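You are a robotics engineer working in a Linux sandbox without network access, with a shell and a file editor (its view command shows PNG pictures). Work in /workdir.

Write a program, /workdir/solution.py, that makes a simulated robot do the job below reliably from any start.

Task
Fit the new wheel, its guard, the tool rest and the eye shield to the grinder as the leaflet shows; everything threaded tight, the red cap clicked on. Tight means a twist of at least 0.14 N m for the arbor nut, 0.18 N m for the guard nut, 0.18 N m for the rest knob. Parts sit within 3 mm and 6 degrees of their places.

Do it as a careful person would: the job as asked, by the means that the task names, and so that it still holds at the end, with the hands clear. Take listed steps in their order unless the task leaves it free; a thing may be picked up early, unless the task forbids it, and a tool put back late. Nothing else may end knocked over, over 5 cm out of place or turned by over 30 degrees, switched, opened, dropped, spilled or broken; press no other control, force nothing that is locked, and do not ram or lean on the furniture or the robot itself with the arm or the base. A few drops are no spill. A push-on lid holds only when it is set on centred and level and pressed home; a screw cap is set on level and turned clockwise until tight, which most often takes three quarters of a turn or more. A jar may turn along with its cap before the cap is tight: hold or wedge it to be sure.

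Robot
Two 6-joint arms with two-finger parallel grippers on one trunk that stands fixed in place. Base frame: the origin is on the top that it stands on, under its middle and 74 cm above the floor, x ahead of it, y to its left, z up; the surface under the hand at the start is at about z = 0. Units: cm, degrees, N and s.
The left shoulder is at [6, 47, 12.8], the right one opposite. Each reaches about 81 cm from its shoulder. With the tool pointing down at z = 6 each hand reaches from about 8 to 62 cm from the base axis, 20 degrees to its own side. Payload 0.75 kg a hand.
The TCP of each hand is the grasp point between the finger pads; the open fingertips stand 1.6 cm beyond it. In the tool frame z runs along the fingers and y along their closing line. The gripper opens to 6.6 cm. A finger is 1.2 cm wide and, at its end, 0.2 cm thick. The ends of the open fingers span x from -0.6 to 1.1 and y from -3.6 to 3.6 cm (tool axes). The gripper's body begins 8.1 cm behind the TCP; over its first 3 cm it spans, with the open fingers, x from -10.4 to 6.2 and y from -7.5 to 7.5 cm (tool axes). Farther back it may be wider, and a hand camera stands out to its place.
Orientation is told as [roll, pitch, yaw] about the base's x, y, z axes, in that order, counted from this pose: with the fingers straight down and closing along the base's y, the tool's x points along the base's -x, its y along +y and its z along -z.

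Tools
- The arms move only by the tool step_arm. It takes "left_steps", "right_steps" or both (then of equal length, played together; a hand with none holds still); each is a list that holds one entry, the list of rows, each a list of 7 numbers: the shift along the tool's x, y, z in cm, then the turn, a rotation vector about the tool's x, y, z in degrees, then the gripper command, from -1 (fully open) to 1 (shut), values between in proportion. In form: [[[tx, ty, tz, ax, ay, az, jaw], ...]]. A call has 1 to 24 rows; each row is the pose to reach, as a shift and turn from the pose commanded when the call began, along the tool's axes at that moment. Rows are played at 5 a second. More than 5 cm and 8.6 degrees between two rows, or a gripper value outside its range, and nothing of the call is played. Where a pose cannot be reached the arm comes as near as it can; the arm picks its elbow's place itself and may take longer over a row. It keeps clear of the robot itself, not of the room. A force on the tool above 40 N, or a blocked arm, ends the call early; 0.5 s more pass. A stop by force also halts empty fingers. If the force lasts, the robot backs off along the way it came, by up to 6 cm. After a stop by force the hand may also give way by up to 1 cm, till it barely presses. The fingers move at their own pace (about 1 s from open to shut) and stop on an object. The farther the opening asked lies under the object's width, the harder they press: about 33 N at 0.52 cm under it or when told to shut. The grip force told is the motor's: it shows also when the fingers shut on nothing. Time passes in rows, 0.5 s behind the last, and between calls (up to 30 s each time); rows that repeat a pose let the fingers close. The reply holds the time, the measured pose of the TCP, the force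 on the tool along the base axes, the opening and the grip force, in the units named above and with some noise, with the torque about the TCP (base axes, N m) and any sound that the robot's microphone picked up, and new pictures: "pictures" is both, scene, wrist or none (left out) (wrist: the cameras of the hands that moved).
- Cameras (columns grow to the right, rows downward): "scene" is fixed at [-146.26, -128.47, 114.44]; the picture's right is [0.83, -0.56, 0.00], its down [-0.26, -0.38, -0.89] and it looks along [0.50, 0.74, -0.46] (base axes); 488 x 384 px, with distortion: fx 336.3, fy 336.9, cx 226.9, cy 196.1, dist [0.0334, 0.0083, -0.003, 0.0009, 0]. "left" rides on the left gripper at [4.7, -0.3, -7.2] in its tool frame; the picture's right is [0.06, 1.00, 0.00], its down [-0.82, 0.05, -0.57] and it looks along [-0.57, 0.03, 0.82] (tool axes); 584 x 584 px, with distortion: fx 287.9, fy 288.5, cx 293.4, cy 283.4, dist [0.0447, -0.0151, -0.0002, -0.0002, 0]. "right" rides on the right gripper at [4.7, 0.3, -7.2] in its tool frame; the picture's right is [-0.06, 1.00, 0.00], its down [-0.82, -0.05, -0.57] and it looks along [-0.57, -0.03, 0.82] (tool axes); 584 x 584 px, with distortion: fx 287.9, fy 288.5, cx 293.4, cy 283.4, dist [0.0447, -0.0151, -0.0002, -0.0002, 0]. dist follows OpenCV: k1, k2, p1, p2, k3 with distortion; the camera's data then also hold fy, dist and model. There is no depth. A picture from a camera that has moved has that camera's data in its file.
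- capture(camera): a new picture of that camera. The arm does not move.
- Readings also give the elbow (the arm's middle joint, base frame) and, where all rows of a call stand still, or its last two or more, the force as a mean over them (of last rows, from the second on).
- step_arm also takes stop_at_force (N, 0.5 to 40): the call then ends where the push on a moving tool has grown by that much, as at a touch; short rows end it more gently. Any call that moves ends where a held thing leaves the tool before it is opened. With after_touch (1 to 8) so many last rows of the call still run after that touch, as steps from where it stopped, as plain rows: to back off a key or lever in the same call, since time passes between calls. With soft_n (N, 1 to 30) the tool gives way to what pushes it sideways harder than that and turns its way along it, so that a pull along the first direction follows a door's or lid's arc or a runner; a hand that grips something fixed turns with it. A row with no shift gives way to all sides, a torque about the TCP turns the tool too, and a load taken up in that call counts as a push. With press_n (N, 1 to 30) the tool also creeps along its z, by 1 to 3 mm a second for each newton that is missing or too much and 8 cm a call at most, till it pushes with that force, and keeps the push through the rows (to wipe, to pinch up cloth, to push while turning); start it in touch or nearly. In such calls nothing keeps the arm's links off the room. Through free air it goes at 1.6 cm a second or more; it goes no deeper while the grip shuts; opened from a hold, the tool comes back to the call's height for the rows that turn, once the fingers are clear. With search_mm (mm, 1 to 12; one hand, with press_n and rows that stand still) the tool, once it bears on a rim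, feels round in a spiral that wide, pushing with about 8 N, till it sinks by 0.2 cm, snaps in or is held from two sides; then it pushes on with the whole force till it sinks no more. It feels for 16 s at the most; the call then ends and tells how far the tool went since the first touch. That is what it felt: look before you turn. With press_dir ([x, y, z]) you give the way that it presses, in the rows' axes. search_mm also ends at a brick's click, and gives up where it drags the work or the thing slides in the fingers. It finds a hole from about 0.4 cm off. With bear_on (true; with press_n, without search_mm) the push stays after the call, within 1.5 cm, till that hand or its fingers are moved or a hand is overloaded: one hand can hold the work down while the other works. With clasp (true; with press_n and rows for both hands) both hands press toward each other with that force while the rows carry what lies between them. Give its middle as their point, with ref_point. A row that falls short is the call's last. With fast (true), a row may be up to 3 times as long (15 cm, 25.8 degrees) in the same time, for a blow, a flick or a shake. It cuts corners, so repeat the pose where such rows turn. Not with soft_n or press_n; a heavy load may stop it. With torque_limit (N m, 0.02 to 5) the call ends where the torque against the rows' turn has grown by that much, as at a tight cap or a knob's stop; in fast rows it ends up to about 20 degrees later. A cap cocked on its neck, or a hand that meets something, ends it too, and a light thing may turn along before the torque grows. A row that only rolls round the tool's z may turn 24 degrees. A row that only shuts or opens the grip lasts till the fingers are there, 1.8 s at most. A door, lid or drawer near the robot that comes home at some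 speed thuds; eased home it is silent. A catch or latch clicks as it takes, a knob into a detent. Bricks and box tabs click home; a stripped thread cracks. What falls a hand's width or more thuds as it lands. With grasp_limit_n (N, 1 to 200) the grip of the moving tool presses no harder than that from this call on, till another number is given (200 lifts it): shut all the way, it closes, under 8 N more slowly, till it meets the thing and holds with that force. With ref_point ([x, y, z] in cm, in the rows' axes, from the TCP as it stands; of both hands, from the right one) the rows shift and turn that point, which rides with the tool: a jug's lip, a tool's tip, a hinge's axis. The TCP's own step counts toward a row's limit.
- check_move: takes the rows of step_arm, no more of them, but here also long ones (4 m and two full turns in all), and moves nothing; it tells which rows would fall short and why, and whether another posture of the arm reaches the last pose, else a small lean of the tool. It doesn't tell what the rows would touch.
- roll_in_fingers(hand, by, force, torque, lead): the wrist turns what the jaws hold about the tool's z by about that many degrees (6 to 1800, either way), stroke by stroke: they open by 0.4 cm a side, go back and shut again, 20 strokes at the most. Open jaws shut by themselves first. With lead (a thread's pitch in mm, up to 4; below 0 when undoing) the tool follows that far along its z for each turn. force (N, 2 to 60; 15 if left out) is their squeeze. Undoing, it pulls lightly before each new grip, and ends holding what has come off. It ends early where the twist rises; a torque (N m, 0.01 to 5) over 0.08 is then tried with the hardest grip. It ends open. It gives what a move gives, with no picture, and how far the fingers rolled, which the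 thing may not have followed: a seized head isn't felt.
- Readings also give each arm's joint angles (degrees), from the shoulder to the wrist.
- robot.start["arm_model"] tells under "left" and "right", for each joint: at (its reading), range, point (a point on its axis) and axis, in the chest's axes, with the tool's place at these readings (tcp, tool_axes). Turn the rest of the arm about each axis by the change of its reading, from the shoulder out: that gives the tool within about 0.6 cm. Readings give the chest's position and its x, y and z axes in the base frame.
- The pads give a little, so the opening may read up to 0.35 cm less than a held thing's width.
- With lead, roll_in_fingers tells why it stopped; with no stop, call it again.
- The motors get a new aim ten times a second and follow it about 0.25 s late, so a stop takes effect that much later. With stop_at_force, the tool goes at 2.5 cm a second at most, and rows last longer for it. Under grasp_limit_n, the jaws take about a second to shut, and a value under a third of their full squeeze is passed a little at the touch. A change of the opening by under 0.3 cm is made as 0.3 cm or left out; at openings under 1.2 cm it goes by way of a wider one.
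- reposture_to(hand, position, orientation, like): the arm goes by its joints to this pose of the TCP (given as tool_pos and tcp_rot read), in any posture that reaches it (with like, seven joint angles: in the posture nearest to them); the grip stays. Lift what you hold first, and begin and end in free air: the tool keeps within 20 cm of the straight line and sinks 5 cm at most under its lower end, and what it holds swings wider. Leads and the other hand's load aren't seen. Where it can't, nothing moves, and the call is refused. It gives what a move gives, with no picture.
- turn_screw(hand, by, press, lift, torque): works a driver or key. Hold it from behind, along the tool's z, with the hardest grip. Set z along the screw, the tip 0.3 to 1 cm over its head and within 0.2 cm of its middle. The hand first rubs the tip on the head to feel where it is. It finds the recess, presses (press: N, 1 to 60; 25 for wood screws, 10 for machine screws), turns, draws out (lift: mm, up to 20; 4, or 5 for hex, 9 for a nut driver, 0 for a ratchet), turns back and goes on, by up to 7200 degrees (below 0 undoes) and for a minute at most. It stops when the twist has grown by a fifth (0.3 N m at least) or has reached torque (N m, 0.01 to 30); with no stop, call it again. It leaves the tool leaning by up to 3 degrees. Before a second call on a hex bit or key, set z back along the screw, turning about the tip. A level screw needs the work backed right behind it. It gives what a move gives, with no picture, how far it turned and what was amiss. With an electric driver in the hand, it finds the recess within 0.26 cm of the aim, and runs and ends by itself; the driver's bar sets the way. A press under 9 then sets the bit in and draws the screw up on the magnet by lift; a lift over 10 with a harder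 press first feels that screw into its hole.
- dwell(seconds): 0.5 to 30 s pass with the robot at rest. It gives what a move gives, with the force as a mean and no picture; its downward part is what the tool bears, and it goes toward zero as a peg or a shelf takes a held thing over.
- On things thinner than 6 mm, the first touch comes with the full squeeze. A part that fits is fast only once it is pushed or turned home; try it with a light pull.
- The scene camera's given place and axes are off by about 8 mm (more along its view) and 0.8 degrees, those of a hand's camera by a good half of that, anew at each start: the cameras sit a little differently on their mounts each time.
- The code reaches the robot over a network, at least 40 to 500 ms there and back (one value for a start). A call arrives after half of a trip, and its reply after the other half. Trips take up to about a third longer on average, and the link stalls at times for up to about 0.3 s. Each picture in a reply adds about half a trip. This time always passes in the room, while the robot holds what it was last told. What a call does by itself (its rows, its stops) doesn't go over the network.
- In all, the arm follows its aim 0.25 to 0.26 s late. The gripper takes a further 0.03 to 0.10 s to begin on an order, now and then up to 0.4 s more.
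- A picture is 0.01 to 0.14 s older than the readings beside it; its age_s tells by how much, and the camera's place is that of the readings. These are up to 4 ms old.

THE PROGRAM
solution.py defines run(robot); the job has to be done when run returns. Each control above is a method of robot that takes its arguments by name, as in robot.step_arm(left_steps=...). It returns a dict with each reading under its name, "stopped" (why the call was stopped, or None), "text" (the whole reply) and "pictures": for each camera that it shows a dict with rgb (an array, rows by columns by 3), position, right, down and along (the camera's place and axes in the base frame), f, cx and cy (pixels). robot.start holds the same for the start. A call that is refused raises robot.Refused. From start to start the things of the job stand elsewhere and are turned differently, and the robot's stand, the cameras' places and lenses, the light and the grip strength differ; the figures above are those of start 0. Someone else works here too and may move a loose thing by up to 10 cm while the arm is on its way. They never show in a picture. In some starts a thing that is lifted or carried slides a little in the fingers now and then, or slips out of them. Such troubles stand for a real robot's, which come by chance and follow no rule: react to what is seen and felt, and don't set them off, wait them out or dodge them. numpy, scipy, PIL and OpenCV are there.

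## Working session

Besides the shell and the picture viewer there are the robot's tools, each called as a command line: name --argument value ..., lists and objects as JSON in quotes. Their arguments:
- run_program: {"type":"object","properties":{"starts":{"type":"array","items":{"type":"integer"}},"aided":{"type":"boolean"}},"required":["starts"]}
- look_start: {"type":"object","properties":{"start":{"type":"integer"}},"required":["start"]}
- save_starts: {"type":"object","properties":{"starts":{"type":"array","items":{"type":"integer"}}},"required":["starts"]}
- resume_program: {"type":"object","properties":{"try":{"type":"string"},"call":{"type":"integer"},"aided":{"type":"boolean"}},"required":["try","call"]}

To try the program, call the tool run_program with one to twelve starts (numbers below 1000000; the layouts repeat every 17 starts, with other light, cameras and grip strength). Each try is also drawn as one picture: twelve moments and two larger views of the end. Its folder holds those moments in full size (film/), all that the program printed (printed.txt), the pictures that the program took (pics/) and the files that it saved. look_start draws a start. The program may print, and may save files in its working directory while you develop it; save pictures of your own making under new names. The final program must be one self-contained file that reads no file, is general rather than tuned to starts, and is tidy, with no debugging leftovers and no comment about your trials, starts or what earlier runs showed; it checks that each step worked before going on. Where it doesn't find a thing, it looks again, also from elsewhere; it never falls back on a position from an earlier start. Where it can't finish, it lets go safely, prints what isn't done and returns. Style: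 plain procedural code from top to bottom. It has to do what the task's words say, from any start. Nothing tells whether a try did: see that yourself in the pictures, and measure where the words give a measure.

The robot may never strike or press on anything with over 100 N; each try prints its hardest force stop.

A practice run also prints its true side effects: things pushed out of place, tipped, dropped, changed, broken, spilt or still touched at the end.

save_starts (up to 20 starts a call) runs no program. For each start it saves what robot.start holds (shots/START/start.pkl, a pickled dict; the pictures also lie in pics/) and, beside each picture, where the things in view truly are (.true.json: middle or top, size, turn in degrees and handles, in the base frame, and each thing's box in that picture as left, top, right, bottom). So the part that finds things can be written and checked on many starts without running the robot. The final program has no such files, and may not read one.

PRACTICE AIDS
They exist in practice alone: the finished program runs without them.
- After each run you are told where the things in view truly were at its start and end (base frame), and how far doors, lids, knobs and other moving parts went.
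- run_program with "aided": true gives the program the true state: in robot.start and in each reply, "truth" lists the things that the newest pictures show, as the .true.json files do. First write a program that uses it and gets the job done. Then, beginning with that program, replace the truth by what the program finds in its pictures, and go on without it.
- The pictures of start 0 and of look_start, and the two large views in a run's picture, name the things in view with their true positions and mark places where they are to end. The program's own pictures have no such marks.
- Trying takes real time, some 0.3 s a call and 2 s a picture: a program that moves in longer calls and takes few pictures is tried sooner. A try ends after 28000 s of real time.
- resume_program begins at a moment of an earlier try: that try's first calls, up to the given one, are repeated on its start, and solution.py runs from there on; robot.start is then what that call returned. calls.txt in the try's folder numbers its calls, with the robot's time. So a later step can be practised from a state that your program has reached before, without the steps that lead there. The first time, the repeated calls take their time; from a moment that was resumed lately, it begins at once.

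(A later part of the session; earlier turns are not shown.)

```bash
cd /workdir && cat src/s3_cam.py src/s3b_fit.py src/s4_cal.py
```

```text
# ----------------------------------------------------------------------------- pictures

def make_view(hand, q, opening, picture):
    """A hand camera's picture with its lens, the arm's state and the camera's true pose."""
    view = {'hand': hand, 'q': q, 'opening': opening, 'rgb': np.asarray(picture['rgb'], np.uint8),
            'focal': np.array([picture['f'], picture.get('fy', picture['f'])], float),
            'centre': np.array([picture['cx'], picture['cy']], float),
            'dist': np.array(picture.get('dist', np.zeros(5)), float)}
    pose_view(view)
    return view


def pose_view(view):
    view['tool'] = true_tool(view['hand'], view['q'])
    view['pose'] = true_camera(view['hand'], view['q'])


def to_pixels(view, local):
    """Pixels of points given in the camera's frame; points behind it land far outside the picture."""
    depth = np.maximum(local[..., 2], .3)
    x, y = np.clip(local[..., 0] / depth, -1.6, 1.6), np.clip(local[..., 1] / depth, -1.6, 1.6)
    k1, k2, p1, p2, k3 = view['dist']
    r2 = np.minimum(x * x + y * y, 2.3)
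    gain = 1 + r2 * (k1 + r2 * (k2 + r2 * k3))
    pixels = np.stack([x * gain + 2 * p1 * x * y + p2 * (r2 + 2 * x * x), y * gain + p1 * (r2 + 2 * y * y) + 2 * p2 * x * y], -1)
    return np.where(local[..., 2:] > .3, pixels * view['focal'] + view['centre'], -999.)


def project(view, points):
    return to_pixels(view, (np.asarray(points, float) - view['pose'][0]) @ view['pose'][1])


def local_rays(view, pixels):
    lens = np.array([[view['focal'][0], 0, view['centre'][0]], [0, view['focal'][1], view['centre'][1]], [0, 0, 1.]])
    flat = cv2.undistortPoints(np.asarray(pixels, float).reshape(-1, 1, 2), lens, view['dist']).reshape(-1, 2)
    return np.c_[flat, np.ones(len(flat))]


def hit_level(camera, rays, height):
    """Where rays of a camera, given in its own frame, meet a level plane."""
    rays = rays @ camera[1].T
    return camera[0] + rays * ((height - camera[0][2]) / np.minimum(rays[:, 2], -1e-3))[:, None]


def in_picture(view, pixels, margin=4):
    rows, columns = view['rgb'].shape[:2]
    return ((pixels[..., 0] > margin) & (pixels[..., 0] < columns - 1 - margin)
            & (pixels[..., 1] > margin) & (pixels[..., 1] < rows - 1 - margin))


def sample(image, pixels, mode=cv2.INTER_LINEAR):
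    """Values of an image at a two-dimensional array of pixels."""
    return cv2.remap(image, np.ascontiguousarray(pixels, np.float32), None, mode, borderMode=cv2.BORDER_CONSTANT)


def level_grid(low, high, step, height):
    x, y = np.meshgrid(np.arange(low[0], high[0], step, dtype=np.float32), np.arange(low[1], high[1], step, dtype=np.float32))
    return np.dstack([x, y, np.full_like(x, height)])




# ----------------------------------------------------------------------------- fitting models to edges

def visible_edges(view, things, others=(), spacing=3.):
    """Points and tangents of the things' edges that the view should show, some pixels apart."""
    eye, found = view['pose'][0], []
    for shape, (origin, axes) in things:
        edges = shape['edges']
        sight = (eye - origin) @ axes - edges[:, :3]
        first, second = (sight * edges[:, 6:9]).sum(1) > 0, (sight * edges[:, 9:12]).sum(1) > 0
        edges = edges[np.where(edges[:, 12] > 0, first != second, first | second)]
        points, tangents = origin + edges[:, :3] @ axes.T, edges[:, 3:6] @ axes.T
        pixels = project(view, points)
        length = np.linalg.norm(project(view, points + EDGE_STEP * tangents) - pixels, axis=1) * in_picture(view, pixels)
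        keep = np.diff(np.floor(np.cumsum(np.minimum(length, spacing)) / spacing), prepend=0) > 0
        lift = .025 * (edges[keep, 6:9] + edges[keep, 9:12] * (1, 1, 0) + (0, 0, .5)) @ axes.T
        found.append(np.c_[points[keep], tangents[keep], points[keep] + lift])
    found = np.vstack(found)
    found = found[~behind_fingers(view, found[:, :3])]
    found = found[~hidden_by(list(things) + list(others), found[:, 6:], eye)]
    return found[:, :3], found[:, 3:6]


def edge_normals(view, points, tangents):
    pixels = project(view, points)
    along = project(view, points + .02 * tangents) - pixels
    return pixels, along[:, ::-1] * (1, -1) / (np.linalg.norm(along, axis=1)[:, None] + 1e-9)


def contrast(change, level):
    """How plain an edge is, from 0 to 1; a change of colour counts more than one of brightness."""
    change = change / (level + 14)
    grey = change.mean(-1)
    strength = grey ** 2 + 3 * ((change - grey[..., None]) ** 2).sum(-1)
    return strength / (strength + .11 ** 2)


def edge_peaks(view, pixels, normals, reach):
    """For each point, the three plainest edges across it: their offsets in pixels and their weights."""
    steps = np.arange(-reach - 1.5, reach + 1.6, .5)
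    lines = pixels[:, None] + steps[None, :, None] * normals[:, None]
    beside = normals[:, None, ::-1] * (1, -1)
    colours = sum(sample(view['rgb'], lines + shift * beside).astype(np.float32) for shift in (-1.6, -.55, .55, 1.6)) / 4
    change = colours[:, 4:] - colours[:, :-4]
    weight = contrast(change, (colours[:, 4:] + colours[:, :-4]).mean(-1, keepdims=True) / 2) * in_picture(view, lines[:, 2:-2], 2)
    size = np.sqrt(change.mean(-1) ** 2 + 3 * ((change - change.mean(-1, keepdims=True)) ** 2).sum(-1))
    before, here, after = size[:, :-2], size[:, 1:-1], size[:, 2:]
    weight = weight[:, 1:-1] * ((here > before) & (here >= after))
    offset = steps[3:-3] + .25 * np.clip((before - after) / np.minimum(before - 2 * here + after, -1e-6), -1, 1)
    best = np.argsort(-weight * np.exp(-(offset / reach) ** 2), axis=1)[:, :3]
    return np.take_along_axis(offset, best, 1), np.take_along_axis(weight, best, 1)


def moved(pose, step):
    """The pose shifted and turned about its own origin."""
    return pose[0] + step[:3], rot_vec(step[3:]) @ pose[1]


def pixel_slopes(view, points, centre):
    """How the points' pixels move for each of the six steps of a body that turns about centre."""
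    pixels = project(view, points)
    shift = np.stack([project(view, points + .01 * unit) - pixels for unit in np.eye(3)], -1) / .01
    return np.concatenate([shift, np.radians(np.cross((points - centre)[:, None], shift))], -1)


def refine(sights, pose, spread, reaches=(4., 2.5, 1.5), prior=None):
    """Pulls a body onto the edges in its pictures.

    sights holds (view, points, tangents) for the body at pose; spread tells how unsure each of its six
    steps from prior is. Returns the pose, how well the edges agree (0 to 1), and the steps' covariance.
    """
    sights = [(view, (points - pose[0]) @ pose[1], tangents @ pose[1]) for view, points, tangents in sights if len(points)]
    prior, stiffness = prior or pose, np.diag(1 / np.maximum(np.asarray(spread, float), 1e-4) ** 2)
    if not sights:
        return pose, 0., np.linalg.inv(stiffness)
    for reach in reaches:
        parts = []
        for view, points, tangents in sights:
            points = pose[0] + points @ pose[1].T
            pixels, normals = edge_normals(view, points, tangents @ pose[1].T)
            parts.append((np.einsum('ni,nik->nk', normals, pixel_slopes(view, points, pose[0])), *edge_peaks(view, pixels, normals, reach + 1)))
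        slopes, offsets, weights = [np.vstack(column) for column in zip(*parts)]
        step, so_far = np.zeros(6), pose_error(pose, prior)
        for blur in np.maximum(np.array([.6, .6, .45, .45, .35, .35]) * reach, .6):
            miss = offsets - (slopes @ step)[:, None]
            share = weights * np.exp(-.5 * (miss / blur) ** 2)
            agreement = (weights * np.exp(-.5 * (miss / .9) ** 2)).max(1).mean()
            share /= share.sum(1, keepdims=True) + .25
            normal = slopes.T @ (slopes * share.sum(1)[:, None]) / (2 * blur) ** 2 + stiffness
            step = step + np.linalg.solve(normal, slopes.T @ (share * miss).sum(1) / (2 * blur) ** 2 - stiffness @ (so_far + step))
        pose = moved(pose, step)
    return pose, float(agreement), np.linalg.inv(normal)


def edge_maps(view, low, high, blur):
    """Plainness of edges in eight directions, for a window of the picture."""
    window = cv2.GaussianBlur(view['rgb'][low[1]:high[1], low[0]:high[0]].astype(np.float32), (0, 0), .8)
    across, down = cv2.Sobel(window, -1, 1, 0, scale=.3), cv2.Sobel(window, -1, 0, 1, scale=.3)
    level = window.mean(-1, keepdims=True)
    direction = np.arange(8) * math.pi / 8
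    maps = [contrast(across * math.cos(a) + down * math.sin(a), level) for a in direction]
    maps = [np.maximum(maps[k] - .7 * maps[(k + 4) % 8], 0) for k in range(8)]
    return np.stack([cv2.GaussianBlur(layer, (0, 0), blur) for layer in maps])


def search(sights, pose, steps, blur=1.):
    """Scores many small steps of a body by the edges under its outline. Returns the best pose and its score."""
    total, count = np.zeros(len(steps)), 0
    for view, points, tangents in sights:
        if len(points) < 4:
            continue
        pixels, normals = edge_normals(view, points, tangents)
        layer = np.round(np.arctan2(normals[:, 1], normals[:, 0]) * 8 / math.pi).astype(int) % 8
        spots = (pixel_slopes(view, points, pose[0]).astype(np.float32) @ steps.T.astype(np.float32) + pixels[..., None].astype(np.float32) + .5).astype(np.int32)
        columns, rows = np.clip(spots[:, 0], 0, view['rgb'].shape[1] - 1), np.clip(spots[:, 1], 0, view['rgb'].shape[0] - 1)
        low = max(columns.min() - 4, 0), max(rows.min() - 4, 0)
        maps = edge_maps(view, low, (columns.max() + 5, rows.max() + 5), blur)
        total += maps[layer[:, None], rows - low[1], columns - low[0]].sum(0)
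        count += len(points)
    return moved(pose, steps[total.argmax()]), total.max() / max(count, 1)


def step_grid(*axes):
    """All combinations of steps; each axis is (reach, step), or None where the body does not move."""
    values = [np.arange(-round(a[0] / a[1]), round(a[0] / a[1]) + 1) * a[1] if a else [0.] for a in axes + (None,) * (6 - len(axes))]
    grid = np.stack(np.meshgrid(*values), -1).reshape(-1, 6)
    return grid[np.argsort(np.abs(grid).sum(1), kind='stable')]


def sights_of(views, things, others=(), spacing=3.):
    return [(view, *visible_edges(view, things, others, spacing)) for view in views]


# ----------------------------------------------------------------------------- self-calibration

CALIBRATION_SPREAD = np.array([1., 1., 1., 3., 3., 3., .3, .3, .5, .5, .5, .5])
TABLE_STEP = .12


def table_texture(view):
    """The table's fine grain as seen from above, a mask of where that is valid, and the picture's corner."""
    eye = view['pose'][0]
    reach = min(1.3 * eye[2], 45.)
    low = np.floor((eye[:2] - reach) / TABLE_STEP) * TABLE_STEP
    grid = level_grid(low, eye[:2] + reach, TABLE_STEP, 0.)
    pixels = project(view, grid)
    grey = cv2.cvtColor(view['rgb'], cv2.COLOR_RGB2GRAY).astype(np.float32)
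    bright = cv2.GaussianBlur(grey, (0, 0), 2) > .33 * np.percentile(grey, 75)
    valid = in_picture(view, pixels) & (np.linalg.norm(grid[..., :2] - eye[:2], axis=-1) < reach)
    valid &= sample(cv2.erode(bright.astype(np.uint8), np.ones((7, 7), np.uint8)), pixels, cv2.INTER_NEAREST) > 0
    level = cv2.GaussianBlur(sample(np.log(grey + 6), pixels), (0, 0), .8)
    weight = valid.astype(np.float32)
    grain = (level - cv2.GaussianBlur(level * weight, (0, 0), 7) / (cv2.GaussianBlur(weight, (0, 0), 7) + 1e-4)) * weight
    return (128 + 120 * np.tanh(grain / .12)).astype(np.uint8), cv2.erode(valid.astype(np.uint8), np.ones((11, 11), np.uint8)), low


def table_rays(view, spots):
    """Rays, in the camera's frame, to spots on the table as the view's present pose places them."""
    local = (np.c_[spots, np.zeros(len(spots))] - view['pose'][0]) @ view['pose'][1]
    return local / local[:, 2:]


def coarse_matches(views):
    """Pairs of rays to the same table marks, found by descriptors while the poses are still degrees off."""
    sift, marks, matches = cv2.SIFT_create(), [], []
    for view in views:
        texture, valid, low = table_texture(view)
        corners = cv2.goodFeaturesToTrack(cv2.GaussianBlur(texture, (0, 0), 1.2), 700, .004, 7, mask=valid, blockSize=5)
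        corners = np.zeros((0, 2)) if corners is None else corners[:, 0]
        _, codes = sift.compute(texture, [cv2.KeyPoint(float(x), float(y), 5., 0.) for x, y in corners])
        marks.append((corners * TABLE_STEP + low, codes))
    for i, (spots_i, codes_i) in enumerate(marks):
        for j, (spots_j, codes_j) in enumerate(marks[:i]):
            if min(len(spots_i), len(spots_j)) < 20:
                continue
            unlike = (codes_i ** 2).sum(1)[:, None] + (codes_j ** 2).sum(1) - 2 * codes_i @ codes_j.T
            unlike[np.abs(spots_i[:, None] - spots_j).max(-1) > 12] = 1e7
            nearest, best = unlike.argmin(1), np.partition(unlike, 1, axis=1)
            clear = (best[:, 0] < .65 * best[:, 1]) & (best[:, 1] < 1e7)
            if clear.sum() < 10:
                continue
            a, b = spots_i[clear], spots_j[nearest[clear]]
            fit, agree = cv2.estimateAffine2D(a, b, ransacReprojThreshold=.5)
            if fit is not None and agree.sum() >= 10 and np.abs(fit[:, :2] - np.eye(2)).max() < .3:
                agree = np.flatnonzero(agree)[:60]
                matches.append((i, j, table_rays(views[i], a[agree]), table_rays(views[j], b[agree])))
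    return matches


def fine_matches(views):
    """Pairs of rays to the same table marks, found by tracking once the poses are nearly right."""
    textures, matches = [table_texture(view) for view in views], []
    for i, (texture_i, valid_i, low_i) in enumerate(textures):
        corners = cv2.goodFeaturesToTrack(cv2.GaussianBlur(texture_i, (0, 0), 1.2), 250, .004, 18, mask=valid_i, blockSize=7)
        for j, (texture_j, valid_j, low_j) in enumerate(textures[:i] if corners is not None else []):
            move = np.float32([[1, 0, round((low_j[0] - low_i[0]) / TABLE_STEP)], [0, 1, round((low_j[1] - low_i[1]) / TABLE_STEP)]])
            shared = cv2.warpAffine(valid_j, move, valid_i.shape[::-1])[corners[:, 0, 1].astype(int), corners[:, 0, 0].astype(int)] > 0
            if shared.sum() < 10:
                continue
            other = cv2.warpAffine(texture_j, move, valid_i.shape[::-1], borderValue=128)
            start = corners[shared]
            end, found, misfit = cv2.calcOpticalFlowPyrLK(texture_i, other, start, None, winSize=(21, 21), maxLevel=1)
            good = (found[:, 0] > 0) & (misfit[:, 0] < 16) & (np.abs(end - start).max((1, 2)) < 6)
            if good.sum() >= 8:
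                matches.append((i, j, table_rays(views[i], start[good, 0] * TABLE_STEP + low_i),
                                table_rays(views[j], end[good, 0] * TABLE_STEP + low_i)))
    return matches


def solve_calibration(views, matches, scales, finger_terms=None):
    """Sets both arms' errors so that matched rays meet on the table. Returns how far they miss (cm)."""
    def misses(errors):
        cameras = [true_camera(v['hand'], v['q'], errors[12 * HANDS.index(v['hand']):][:12]) for v in views]
        return np.vstack([(hit_level(cameras[i], a, 0.) - hit_level(cameras[j], b, 0.))[:, :2] for i, j, a, b in matches])

    errors = np.concatenate([calibration[hand] for hand in HANDS])
    prior = np.diag(1 / np.tile(CALIBRATION_SPREAD, 2) ** 2)
    for scale in scales:
        miss = misses(errors)
        slope = np.stack([(misses(errors + 1e-3 * unit) - miss).ravel() / 1e-3 for unit in np.eye(24)], 1)
        weight = np.repeat(1 / (1 + (miss ** 2).sum(1) / scale ** 2) ** 2, 2) / .15 ** 2
        normal, pull = slope.T @ (slope * weight[:, None]) + prior, slope.T @ (weight * miss.ravel()) + prior @ errors
        for hand, (mount, sureness) in (finger_terms or {}).items():
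            part = slice(12 * HANDS.index(hand) + 6, 12 * HANDS.index(hand) + 12)
            normal[part, part] += sureness
            pull[part] += sureness @ (errors[part] - mount)
        errors = errors - np.linalg.solve(normal, pull)
    for hand in HANDS:
        calibration[hand] = errors[12 * HANDS.index(hand):][:12]
    for view in views:
        pose_view(view)
    return np.linalg.norm(misses(errors), axis=1)


def finger_outline(opening):
    """Points and tangents, in the tool frame, of the fingers' edges that stand out against the table."""
    corners = FINGER_CORNERS[:6] + (0, opening / 2, 0)
    lines = [(a, b, 8) for a, b in zip(corners[:, 2] - (0, .02, 0), corners[1:, 2] - (0, .02, 0))]
    lines[0] = (corners[0, 2] - (0, .07, 0),) + lines[0][1:]
    if opening > 3:
        lines += [(corners[0, 0], corners[5, 0], 30), (corners[0, 0] + (.2, 0, 0), corners[0, 1] - (.2, 0, 0), 6)]
    points = np.vstack([np.linspace(a, b, 2 * count + 1)[1::2] for a, b, count in lines])
    tangents = np.vstack([np.tile((b - a) / norm(b - a), (count, 1)) for a, b, count in lines])
    return np.vstack([points, points * (1, -1, 1)]), np.vstack([tangents, tangents * (1, -1, 1)])


def mount_from_fingers(hand, views):
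    """The camera's errors on its mount as the outline of the fingers tells them, and how sure that is."""
    nominal, mount = camera_mount(hand, np.zeros(12)), camera_mount(hand, calibration[hand])

    def errors(fingers):
        position, axes = compose(invert(fingers), mount)
        return np.r_[position - nominal[0], vec_of(nominal[1].T @ axes)]

    sights = [(dict(view, pose=mount), *finger_outline(view['opening'])) for view in views if view['hand'] == hand]
    fingers, _, covariance = refine(sights, upright(0, 0), [.15, .15, .15, .5, .5, .5], (12, 7, 4, 2.5, 1.5))
    slope = np.stack([(errors(moved(fingers, 1e-3 * unit)) - errors(fingers)) / 1e-3 for unit in np.eye(6)], 1)
    return errors(fingers), np.linalg.inv(slope @ (covariance + np.diag([.012, .012, .012, .04, .04, .04]) ** 2) @ slope.T)


def calibrate(views):
    """Finds the arms' and cameras' errors from the survey. Returns whether the result is sound."""
    matches = coarse_matches(views)
    if len(matches) < 10:
        return False
    solve_calibration(views, matches, (10., 3., 1., .5, .3))
    fingers = {hand: mount_from_fingers(hand, views) for hand in HANDS}
    matches = fine_matches(views)
    return len(matches) >= 10 and np.median(solve_calibration(views, matches, (.3, .2, .15, .15), fingers)) < .2
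```

```bash
cd /workdir && cat src/s5_find.py src/s6_room.py
```

```text
# ----------------------------------------------------------------------------- finding things

# Tones are red-blue and green-purple balances, counted from the table's: the two middles, then their spreads.
TONES = {'grey': (-.3, -.035, .14, .05), 'pale blue': (-.6, 0., .1, .045), 'blue': (-1., -.1, .3, .09), 'yellow': (.65, .27, .35, .11),
         'orange': (.75, -.22, .3, .07), 'red': (.5, -.38, .25, .09), 'pink': (.15, -.22, .3, .1), 'wood': (.28, .03, .09, .04),
         'paper': (-.15, -.02, .12, .05)}
# For each kind: its tones, how often its outline repeats in a turn (0: round), and the height at which it shows best.
LOOKS = {'grinder': (('grey',), 1, 12.5), 'leaflet': (('paper',), 1, .5), 'wheel': (('grey', 'red'), 0, 1.5),
         'hood': (('pale blue',), 1, 4.7), 'guard back': (('pale blue',), 1, .25), 'peg board': (('wood',), 2, 1.),
         'tool rest': (('orange',), 1, .5), 'eye shield': (('blue',), 1, 4.), 'cap': (('red',), 0, 1.),
         'bush': (('yellow',), 0, 1.4), 'guard nut': (('yellow',), 0, 1.4), 'bearing': (('grey', 'pink'), 0, 1.),
         'flange': (('grey',), 0, .7), 'spark guard': (('grey',), 1, .7), 'knob': (('grey',), 4, 2.2),
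         'arbor nut': (('grey',), 0, 1.), 'collar': (('grey',), 0, .9), 'sleeve': (('grey',), 0, 4.45)}
STANDS = {'wheel': (3., 0.), 'sleeve': (0., 1.2)}
FOUND = .5
BENCH_LOW, BENCH_HIGH, MAP_STEP = np.array([-6., -84.]), np.array([76., 62.]), .2
table_tone, finger_masks = {}, {}


def balance(colours):
    level = np.log(colours.astype(np.float32) + 6)
    return np.stack([level[..., 0] - level[..., 2], level[..., 1] - (level[..., 0] + level[..., 2]) / 2], -1)


def likeness(view, colours, tones):
    """How much colours have one of the tones, and not the table's, from 0 to 1."""
    off = balance(colours) - table_tone[view['hand']]
    apart = np.min([(((off - np.float32(TONES[tone][:2])) / np.float32(TONES[tone][2:])) ** 2).sum(-1) for tone in tones], 0)
    return np.exp(-.25 * apart ** 2) * (1 - np.exp(-.25 * ((off / np.float32([.1, .05])) ** 2).sum(-1) ** 2))


def clear_pixels(view, things=()):
    """Mask of the pixels that show neither the hand's fingers nor any of the things."""
    rows, columns = view['rgb'].shape[:2]
    key = view['hand'], round(view['opening'], 1)
    if key not in finger_masks:
        rays = local_rays(view, level_grid((1.5, 1.5), (columns, rows), 4, 0.)[..., :2])
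        free = ~behind_fingers(view, view['pose'][0] + 30 * rays @ view['pose'][1].T, .2)
        finger_masks[key] = free.reshape(-1, len(np.arange(1.5, columns, 4))).astype(np.uint8)
    mask = cv2.resize(finger_masks[key], (columns, rows), interpolation=cv2.INTER_NEAREST)
    for shape, (origin, axes) in things:
        for solid in shape['solids']:
            outline = solid['loops'][0]
            bottom, top = [project(view, origin + np.c_[outline, np.full(len(outline), z)] @ axes.T) for z in (solid['low'][2], solid['high'][2])]
            if min(bottom.min(), top.min()) > -900:
                for polygon in [bottom, top, *np.stack([bottom, top, np.roll(top, 1, 0), np.roll(bottom, 1, 0)], 1)]:
                    cv2.fillPoly(mask, [np.round(polygon).astype(np.int32)], 0)
    return cv2.erode(mask, np.ones((3, 3), np.uint8))


def learn_table_tone(views):
    for hand in HANDS:
        colours = []
        for view in (view for view in views if view['hand'] == hand):
            pixels = project(view, level_grid((8., -55.), (52., 60.), 1., 0.))
            colours.append(sample(view['rgb'], pixels)[sample(clear_pixels(view), pixels, cv2.INTER_NEAREST) > 0])
        tones = balance(np.vstack(colours))
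        counts, edges = np.histogram(tones[:, 0], np.arange(-.5, 1.5, .02))
        commonest = edges[np.convolve(counts, np.ones(5), 'same').argmax()]
        table_tone[hand] = np.median(tones[np.abs(tones[:, 0] - commonest) < .08], 0)


def tone_map(views, masks, tones, height, low, high):
    """For each cell of a level plane, how much it has the tones in the views that see it, and the weight of those views."""
    grid = level_grid(low, high, MAP_STEP, height)
    total, weight = np.zeros(grid.shape[:2], np.float32), np.zeros(grid.shape[:2], np.float32)
    for view, mask in zip(views, masks):
        eye = view['pose'][0]
        first, last = [np.clip((eye[:2] + reach - low) / MAP_STEP, 0, grid.shape[1::-1]).astype(int) for reach in (-46, 46)]
        window = slice(first[1], last[1]), slice(first[0], last[0])
        if grid[window].size and eye[2] > height + 3:
            coarse = level_grid(*(low + MAP_STEP * (np.array([first, last + 3]) + 1.5)), 4 * MAP_STEP, height)
            pixels = cv2.resize(project(view, coarse).astype(np.float32), None, fx=4, fy=4)[:last[1] - first[1], :last[0] - first[0]]
            seen = sample(mask, pixels, cv2.INTER_NEAREST) > 0
            near = (900 / ((grid[window][seen] - np.float32(eye)) ** 2).sum(-1)) ** 1.5
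            total[window][seen] += near * likeness(view, sample(view['rgb'], pixels)[seen], tones)
            weight[window][seen] += near
    return total, weight


def cross_section(shape, height, yaw, size):
    """What the shape fills at a height, and a band around it, as square stencils for the maps."""
    stencils = np.zeros((2, 8 * size + 4, 8 * size + 4), np.uint8)
    for solid in shape['solids']:
        if solid['low'][2] <= height <= solid['high'][2]:
            loops = [np.round(turned(loop, yaw) / MAP_STEP * 4 + 4 * size + 1.5).astype(np.int32) for loop in solid['loops']]
            cv2.fillPoly(stencils[0], loops, 255)
            cv2.fillPoly(stencils[1], loops[:1], 255)
    inside, whole = [cv2.resize(stencil, (2 * size + 1, 2 * size + 1), interpolation=cv2.INTER_AREA).astype(np.float32) for stencil in stencils]
    around = cv2.dilate(whole, cv2.getStructuringElement(cv2.MORPH_ELLIPSE, (9, 9))) - whole
    return inside / inside.sum(), around / around.sum()


def proposals(views, masks, kind, stand, low, high, count):
    """Places where the tone map looks like the kind, standing at a height; the likeliest first."""
    shape, (tones, repeats, height) = SHAPES[kind], LOOKS[kind]
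    size = math.ceil(np.linalg.norm(shape['edges'][:, :2], axis=1).max() / MAP_STEP) + 5
    total, weight = tone_map(views, masks, tones, stand + height, low, high)
    found, chosen = [], []
    for yaw in np.arange(0., 360. / repeats, 10.) if 0 < repeats < 3 else (0.,):
        within, without = [cv2.filter2D(total, -1, stencil, borderType=cv2.BORDER_CONSTANT)
                           / (cv2.filter2D(weight, -1, stencil, borderType=cv2.BORDER_CONSTANT) + .1) for stencil in cross_section(shape, height, yaw, size)]
        score = within - .8 * without
        rows, columns = np.nonzero((score >= cv2.dilate(score, np.ones((7, 7), np.uint8))) & (score > .12))
        found += [(score[row, column], *(low + MAP_STEP * np.array([column, row])), yaw) for row, column in zip(rows, columns)]
    for _, x, y, yaw in sorted(found, reverse=True):
        if len(chosen) < count and all(math.hypot(x - other[0], y - other[1]) > 1. or abs(wrap(yaw - other[2])) > 15 for other in chosen):
            chosen.append((x, y, yaw))
    return [upright(x, y, stand, yaw) for x, y, yaw in chosen]


def best_views(views, thing, others, count):
    """The views that show most of the thing, and largest."""
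    shape, (origin, axes) = thing
    points = origin + shape['edges'][::len(shape['edges']) // 24, :3] @ axes.T
    worth = []
    for view in views:
        shown = in_picture(view, project(view, points))
        if shown.any():
            shown[shown] = ~behind_fingers(view, points[shown]) & ~hidden_by(others, points[shown], view['pose'][0])
        worth.append(shown.mean() ** 2 / norm(origin - view['pose'][0]) if shown.mean() > .25 else 0.)
    return [views[i] for i in np.argsort(worth)[::-1][:count] if worth[i] > 0]


def fit_standing(views, kind, pose, others, reach=.5):
    """Fits a thing that stands level near pose. Returns its pose and how well its edges agree."""
    shape, turns = SHAPES[kind], LOOKS[kind][1] > 0
    radius = np.abs(shape['edges'][:, :2]).max()
    steps = step_grid((reach, .1), (reach, .1), None, None, None, (45. if kind == 'knob' else 6. + 20. / radius, 6. / radius) if turns else None)
    pose, _ = search(sights_of(views, [(shape, pose)], others, 4.), pose, steps)
    return refine(sights_of(views, [(shape, pose)], others), pose, [.3, .3, 0, 0, 0, 5. * turns], (2.5, 1.5))[:2]


def find_leaflet(views, masks, others):
    """The pose of the leaflet's leaning board, or None."""
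    found = [(.3, None)]
    for foot in proposals(views, masks, 'leaflet', 0., BENCH_LOW, BENCH_HIGH, 40):
        if foot[0][0] > 25 and abs(yaw_of(foot)) < 50 and len(found) < 8:
            pose = compose(foot, LEAFLET_LEAN)
            near = best_views(views, (LEAFLET, pose), others, 6)
            for steps, blur in ((step_grid((2.5, .5), (4., .5), None, None, None, (7., 1.4)), 3.), (step_grid((.6, .15), (.6, .15), None, None, None, (1.6, .4)), 1.)):
                pose, _ = search(sights_of(near, [(LEAFLET, pose)], others, 12.), pose, steps, blur)
            found.append(refine(sights_of(near, [(LEAFLET, pose)], others, 8.), pose, [.5, .5, .2, 0, .3, 2.])[1::-1])
    return max(found, key=lambda entry: entry[0])[1]


def tone_share(views, kind, pose, others):
    """How much of what lies just within the thing's outline has its tone."""
    shape, shares = SHAPES[kind], []
    for view in views:
        points, _ = visible_edges(view, [(shape, pose)], others, 5.)
        if len(points) > 3:
            middle = pose[0] + pose[1] @ np.r_[0., 0., (shape['low'][2] + shape['high'][2]) / 2]
            inward = middle - points
            pixels = project(view, points + inward * np.minimum(.25 / np.linalg.norm(inward, axis=1), .5)[:, None])
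            shares.append(likeness(view, sample(view['rgb'], pixels[None])[0], LOOKS[kind][0]))
    return float(np.concatenate(shares).mean()) if shares else 0.


def overlap(kind, pose, others):
    shape = SHAPES[kind]
    return distance_to(others, pose[0] + shape['edges'][::7, :3] @ pose[1].T).min() < -.25 or any(
        norm((pose[0] - origin)[:2]) < 1. and abs(pose[0][2] - origin[2]) < 2. for _, (origin, _) in others)


def candidates(views, masks, kind, others, low, high, count):
    """Fits of the kind at its likeliest places: (score, kind, pose)."""
    found = []
    for stand in STANDS.get(kind, (0.,)):
        for pose in proposals(views, masks, kind, stand, low, high, 22 if kind == 'eye shield' else count):
            near = best_views(views, (SHAPES[kind], pose), others, 4)
            if near:
                pose, agreement = fit_standing(near, kind, pose, others)
                doubt = min(1., tone_share(near, kind, pose, others) / .3) * (1 - .15 * (len(near) < min(2, len(views))))
                found.append((agreement * doubt, kind, pose))
    return found


def find_parts(views, wanted, others, low=BENCH_LOW, high=BENCH_HIGH):
    """Looks for the wanted kinds (one entry a piece) among the other things. Returns the parts that it found."""
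    parts, others = [], list(others)
    for group in (('wheel', 'hood', 'guard back'), tuple(LOOKS)[5:]):
        masks = [clear_pixels(view, others) for view in views]
        found = [entry for kind in group if kind in wanted for entry in candidates(views, masks, kind, others, low, high, wanted.count(kind) + 7)]
        for score, kind, pose in sorted(found, key=lambda entry: -entry[0]):
            if score > FOUND and sum(part['kind'] == kind for part in parts) < wanted.count(kind) and not overlap(kind, pose, others):
                parts.append({'kind': kind, 'pose': pose, 'score': score})
                others.append((SHAPES[kind], pose))
                if kind == 'wheel' and pose[0][2] > 1:
                    parts.append({'kind': 'block', 'pose': upright(*pose[0][:2]), 'score': score})
                    others.append((SHAPES['block'], parts[-1]['pose']))
    return parts


# ----------------------------------------------------------------------------- what stands where, and room to move

scene = {'grinder': None, 'fixed': list(ROBOT), 'loose': [], 'fitted': [], 'bare': None}
# For each arm: the motors' angles and pose commanded, the opening read and asked, and the part held with its pose in the tool frame.
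arms = {hand: {'q': None, 'command': None, 'opening': OPEN, 'asked': OPEN, 'part': None, 'hold': None} for hand in HANDS}

# The rail, the hand's camera, the housing across from it and the wrist, as x, y and z ranges in the tool frame.
HAND_BOXES = ((-2.2, 2.2, -7.5, 7.5, -10.8, -8.1), (2., 6.2, -1.5, 1.5, -10.5, -6.7), (-11.2, -2., -2.3, 2.3, -15., -9.8), (-3.2, 3.2, -3.8, 3.8, -23., -10.8))
FOREARM_SHAPE = model(prism(circle(3.6)[::4], -3., 33., seen=False))


def finger_points():
    """Points on one finger, each with the room that it needs."""
    points = []
    for z in (1.56, 1.25, .9, .5, 0., -.6, -1.2, -1.8, -2.6, -3.4, -4.3, -5.3, -6.5):
        far, near, inner, outer = [np.interp(-z, -FINGER[:, 0], FINGER[:, k]) for k in range(1, 5)]
        step = .45 if z > -.1 else .8 if z > -2 else 1.2
        xs, ys = np.linspace(far, near, math.ceil((near - far) / step) + 1), np.linspace(inner, outer, math.ceil((outer - inner - .05) / step) + 1)
        points += [(x, y, z, .05 * (1.56 - z)) for x in xs for y in ys if x in (far, near) or y in (inner, outer)]
    return np.array(points)


def box_balls():
    balls = []
    for box in HAND_BOXES:
        axes = [np.linspace(low + 1.2, high - 1.2, math.ceil((high - low - 2.4) / 2.3) + 1) for low, high in np.reshape(box, (3, 2))]
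        balls += [(x, y, z, 2.2) for x in axes[0] for y in axes[1] for z in axes[2]]
    return np.array(balls)


FINGER_POINTS, BOX_BALLS = finger_points(), box_balls()


def hand_balls(opening, every=1):
    finger = FINGER_POINTS[::every] + (0., opening / 2, 0., 0.)
    return np.vstack([finger, finger * (1, -1, 1, 1), BOX_BALLS])


def part_balls(kind, hold, count=150):
    points = SHAPES[kind]['edges'][:, :3]
    points = points[::max(1, len(points) // count)]
    return np.c_[hold[0] + points @ hold[1].T, np.zeros(len(points))]


def hand_shape(opening):
    """A hand as a model in its tool frame."""
    solids = [prism(rectangle(*box[:4]), *box[4:], seen=False) for box in HAND_BOXES]
    for tipward, back in zip(FINGER, FINGER[1:]):
        for side in (-1, 1):
            solids.append(prism(rectangle(back[1], back[2], side * (opening / 2 + tipward[3]), side * (opening / 2 + back[4])), back[0], tipward[0], seen=False))
    return model(*solids)


def limb(start, end):
    way = (end - start) / norm(end - start)
    across = np.cross(way, (.6, .8, .01))
    across /= norm(across)
    return FOREARM_SHAPE, (start, np.c_[across, np.cross(way, across), way])


def arm_things(hand, q=None):
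    """An arm with what it holds, as it stands or at the true joint angles q."""
    arm = arms[hand]
    elbow, wrist, tool = arm_points(hand, arm['q'] + calibration[hand][:6] if q is None else q)
    found = [(hand_shape(arm['opening']), tool), limb(elbow, wrist), limb(SHOULDER[hand], elbow)]
    return found + ([(SHAPES[arm['part']['kind']], compose(tool, arm['hold']))] if arm['part'] else [])


def other(hand):
    return HANDS[hand == 'left']


def assembly():
    return [(GRINDER, scene['grinder'])] + [(SHAPES[part['kind']], part['pose']) for part in scene['fitted']]


def things(*without):
    """All that stands on the bench, but for the given parts."""
    parts = [part for part in scene['loose'] + scene['fitted'] if all(part is not left_out for left_out in without)]
    return scene['fixed'] + [(SHAPES[part['kind']], part['pose']) for part in parts]


def clearance(balls, poses, obstacles):
    """For each pose of the tool, the least room between its balls and the obstacles or the table."""
    origins, axes = np.array([pose[0] for pose in poses], np.float32), np.array([pose[1] for pose in poses], np.float32)
    points = origins[:, None] + np.float32(balls[:, :3]) @ axes.transpose(0, 2, 1)
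    over_table = points[..., 2] + 1.5 * (balls[:, 3] < .1)
    return (np.minimum(distance_to(obstacles, points), over_table) - balls[:, 3]).min(1)


def strain(hand, pose):
    """How awkward a pose is for the arm; infinite where it is out of reach."""
    q = inverse(hand, pose)
    if q is None or q[2] < 33. or q[4] < 10. or (q < JOINT_MIN + 9).any() or (q > JOINT_MAX - 9).any() or abs(q[0]) > 125 or abs(q[3]) > 110:
        return math.inf
    return (max(0., 62. - q[2]) / 22) ** 2 + (max(0., 25. - q[4]) / 12) ** 2 + (max(0., abs(q[3]) - 45) / 45) ** 2 + (max(0., q[2] - 150) / 15) ** 2


def crowding(room):
    return np.where(room > .02, (np.maximum(.9 - room, 0) / .45) ** 2, math.inf)


def path_is_clear(hand, path, obstacles, room):
    """Whether the arm keeps that much room along joint angles; at the two ends it may be as close as it is there."""
    arm, poses, limbs = arms[hand], [], []
    for start, end in zip(path, path[1:]):
        for q in np.linspace(start, end, math.ceil(np.abs((end - start) * (1., 1., .8, .4, .4, .25)).max() / 1.5) + 2):
            elbow, wrist, tool = arm_points(hand, q)
            poses.append(tool)
            limbs.append(np.linspace(elbow, wrist, 8))
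    balls = hand_balls(max(arm['opening'], arm['asked'] * (arm['part'] is None)), 3)
    if arm['part']:
        balls = np.vstack([balls, part_balls(arm['part']['kind'], arm['hold'])])
    found = clearance(balls, poses, obstacles)
    tips = np.array([pose[0] for pose in poses])
    allowed = np.minimum(room, np.min([found[end] - .15 + .25 * np.linalg.norm(tips - tips[end], axis=1) for end in (0, -1)], 0))
    return bool((found >= allowed).all()) and distance_to(obstacles, np.array(limbs)).min() > 3.9


def raised(hand, q, height):
    """The hand with its turn kept, lifted to a height and drawn in as far as that needs."""
    position, axes = forward(hand, q)
    inward = (SHOULDER[hand] - position) * (1, 1, 0)
    for share in (0., .06, .12, .2, .3):
        pose = np.r_[(position + share * inward)[:2], max(height, position[2])], axes
        if strain(hand, pose) < math.inf:
            return inverse(hand, pose)
    return q


def route(hand, start, end, obstacles):
    """Joint angles to pass through between two postures, or None."""
    routes = [[start, end]]
    for height in (14., 24., 30., 36.):
        first, last = raised(hand, start, height), raised(hand, end, height)
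        routes += [[start, last, end], [start, first, end], [start, first, last, end]]
    tucked = [np.array([q[0], -25., 100., 0., 85., q[5]]) for q in (start, end)]
    for height in (0., 24., 30.):
        routes.append([start, raised(hand, start, height), *tucked, raised(hand, end, height), end])
    for room in (1.7, .8):
        for path in routes:
            if path_is_clear(hand, path, obstacles, room):
                return path
    return None
```

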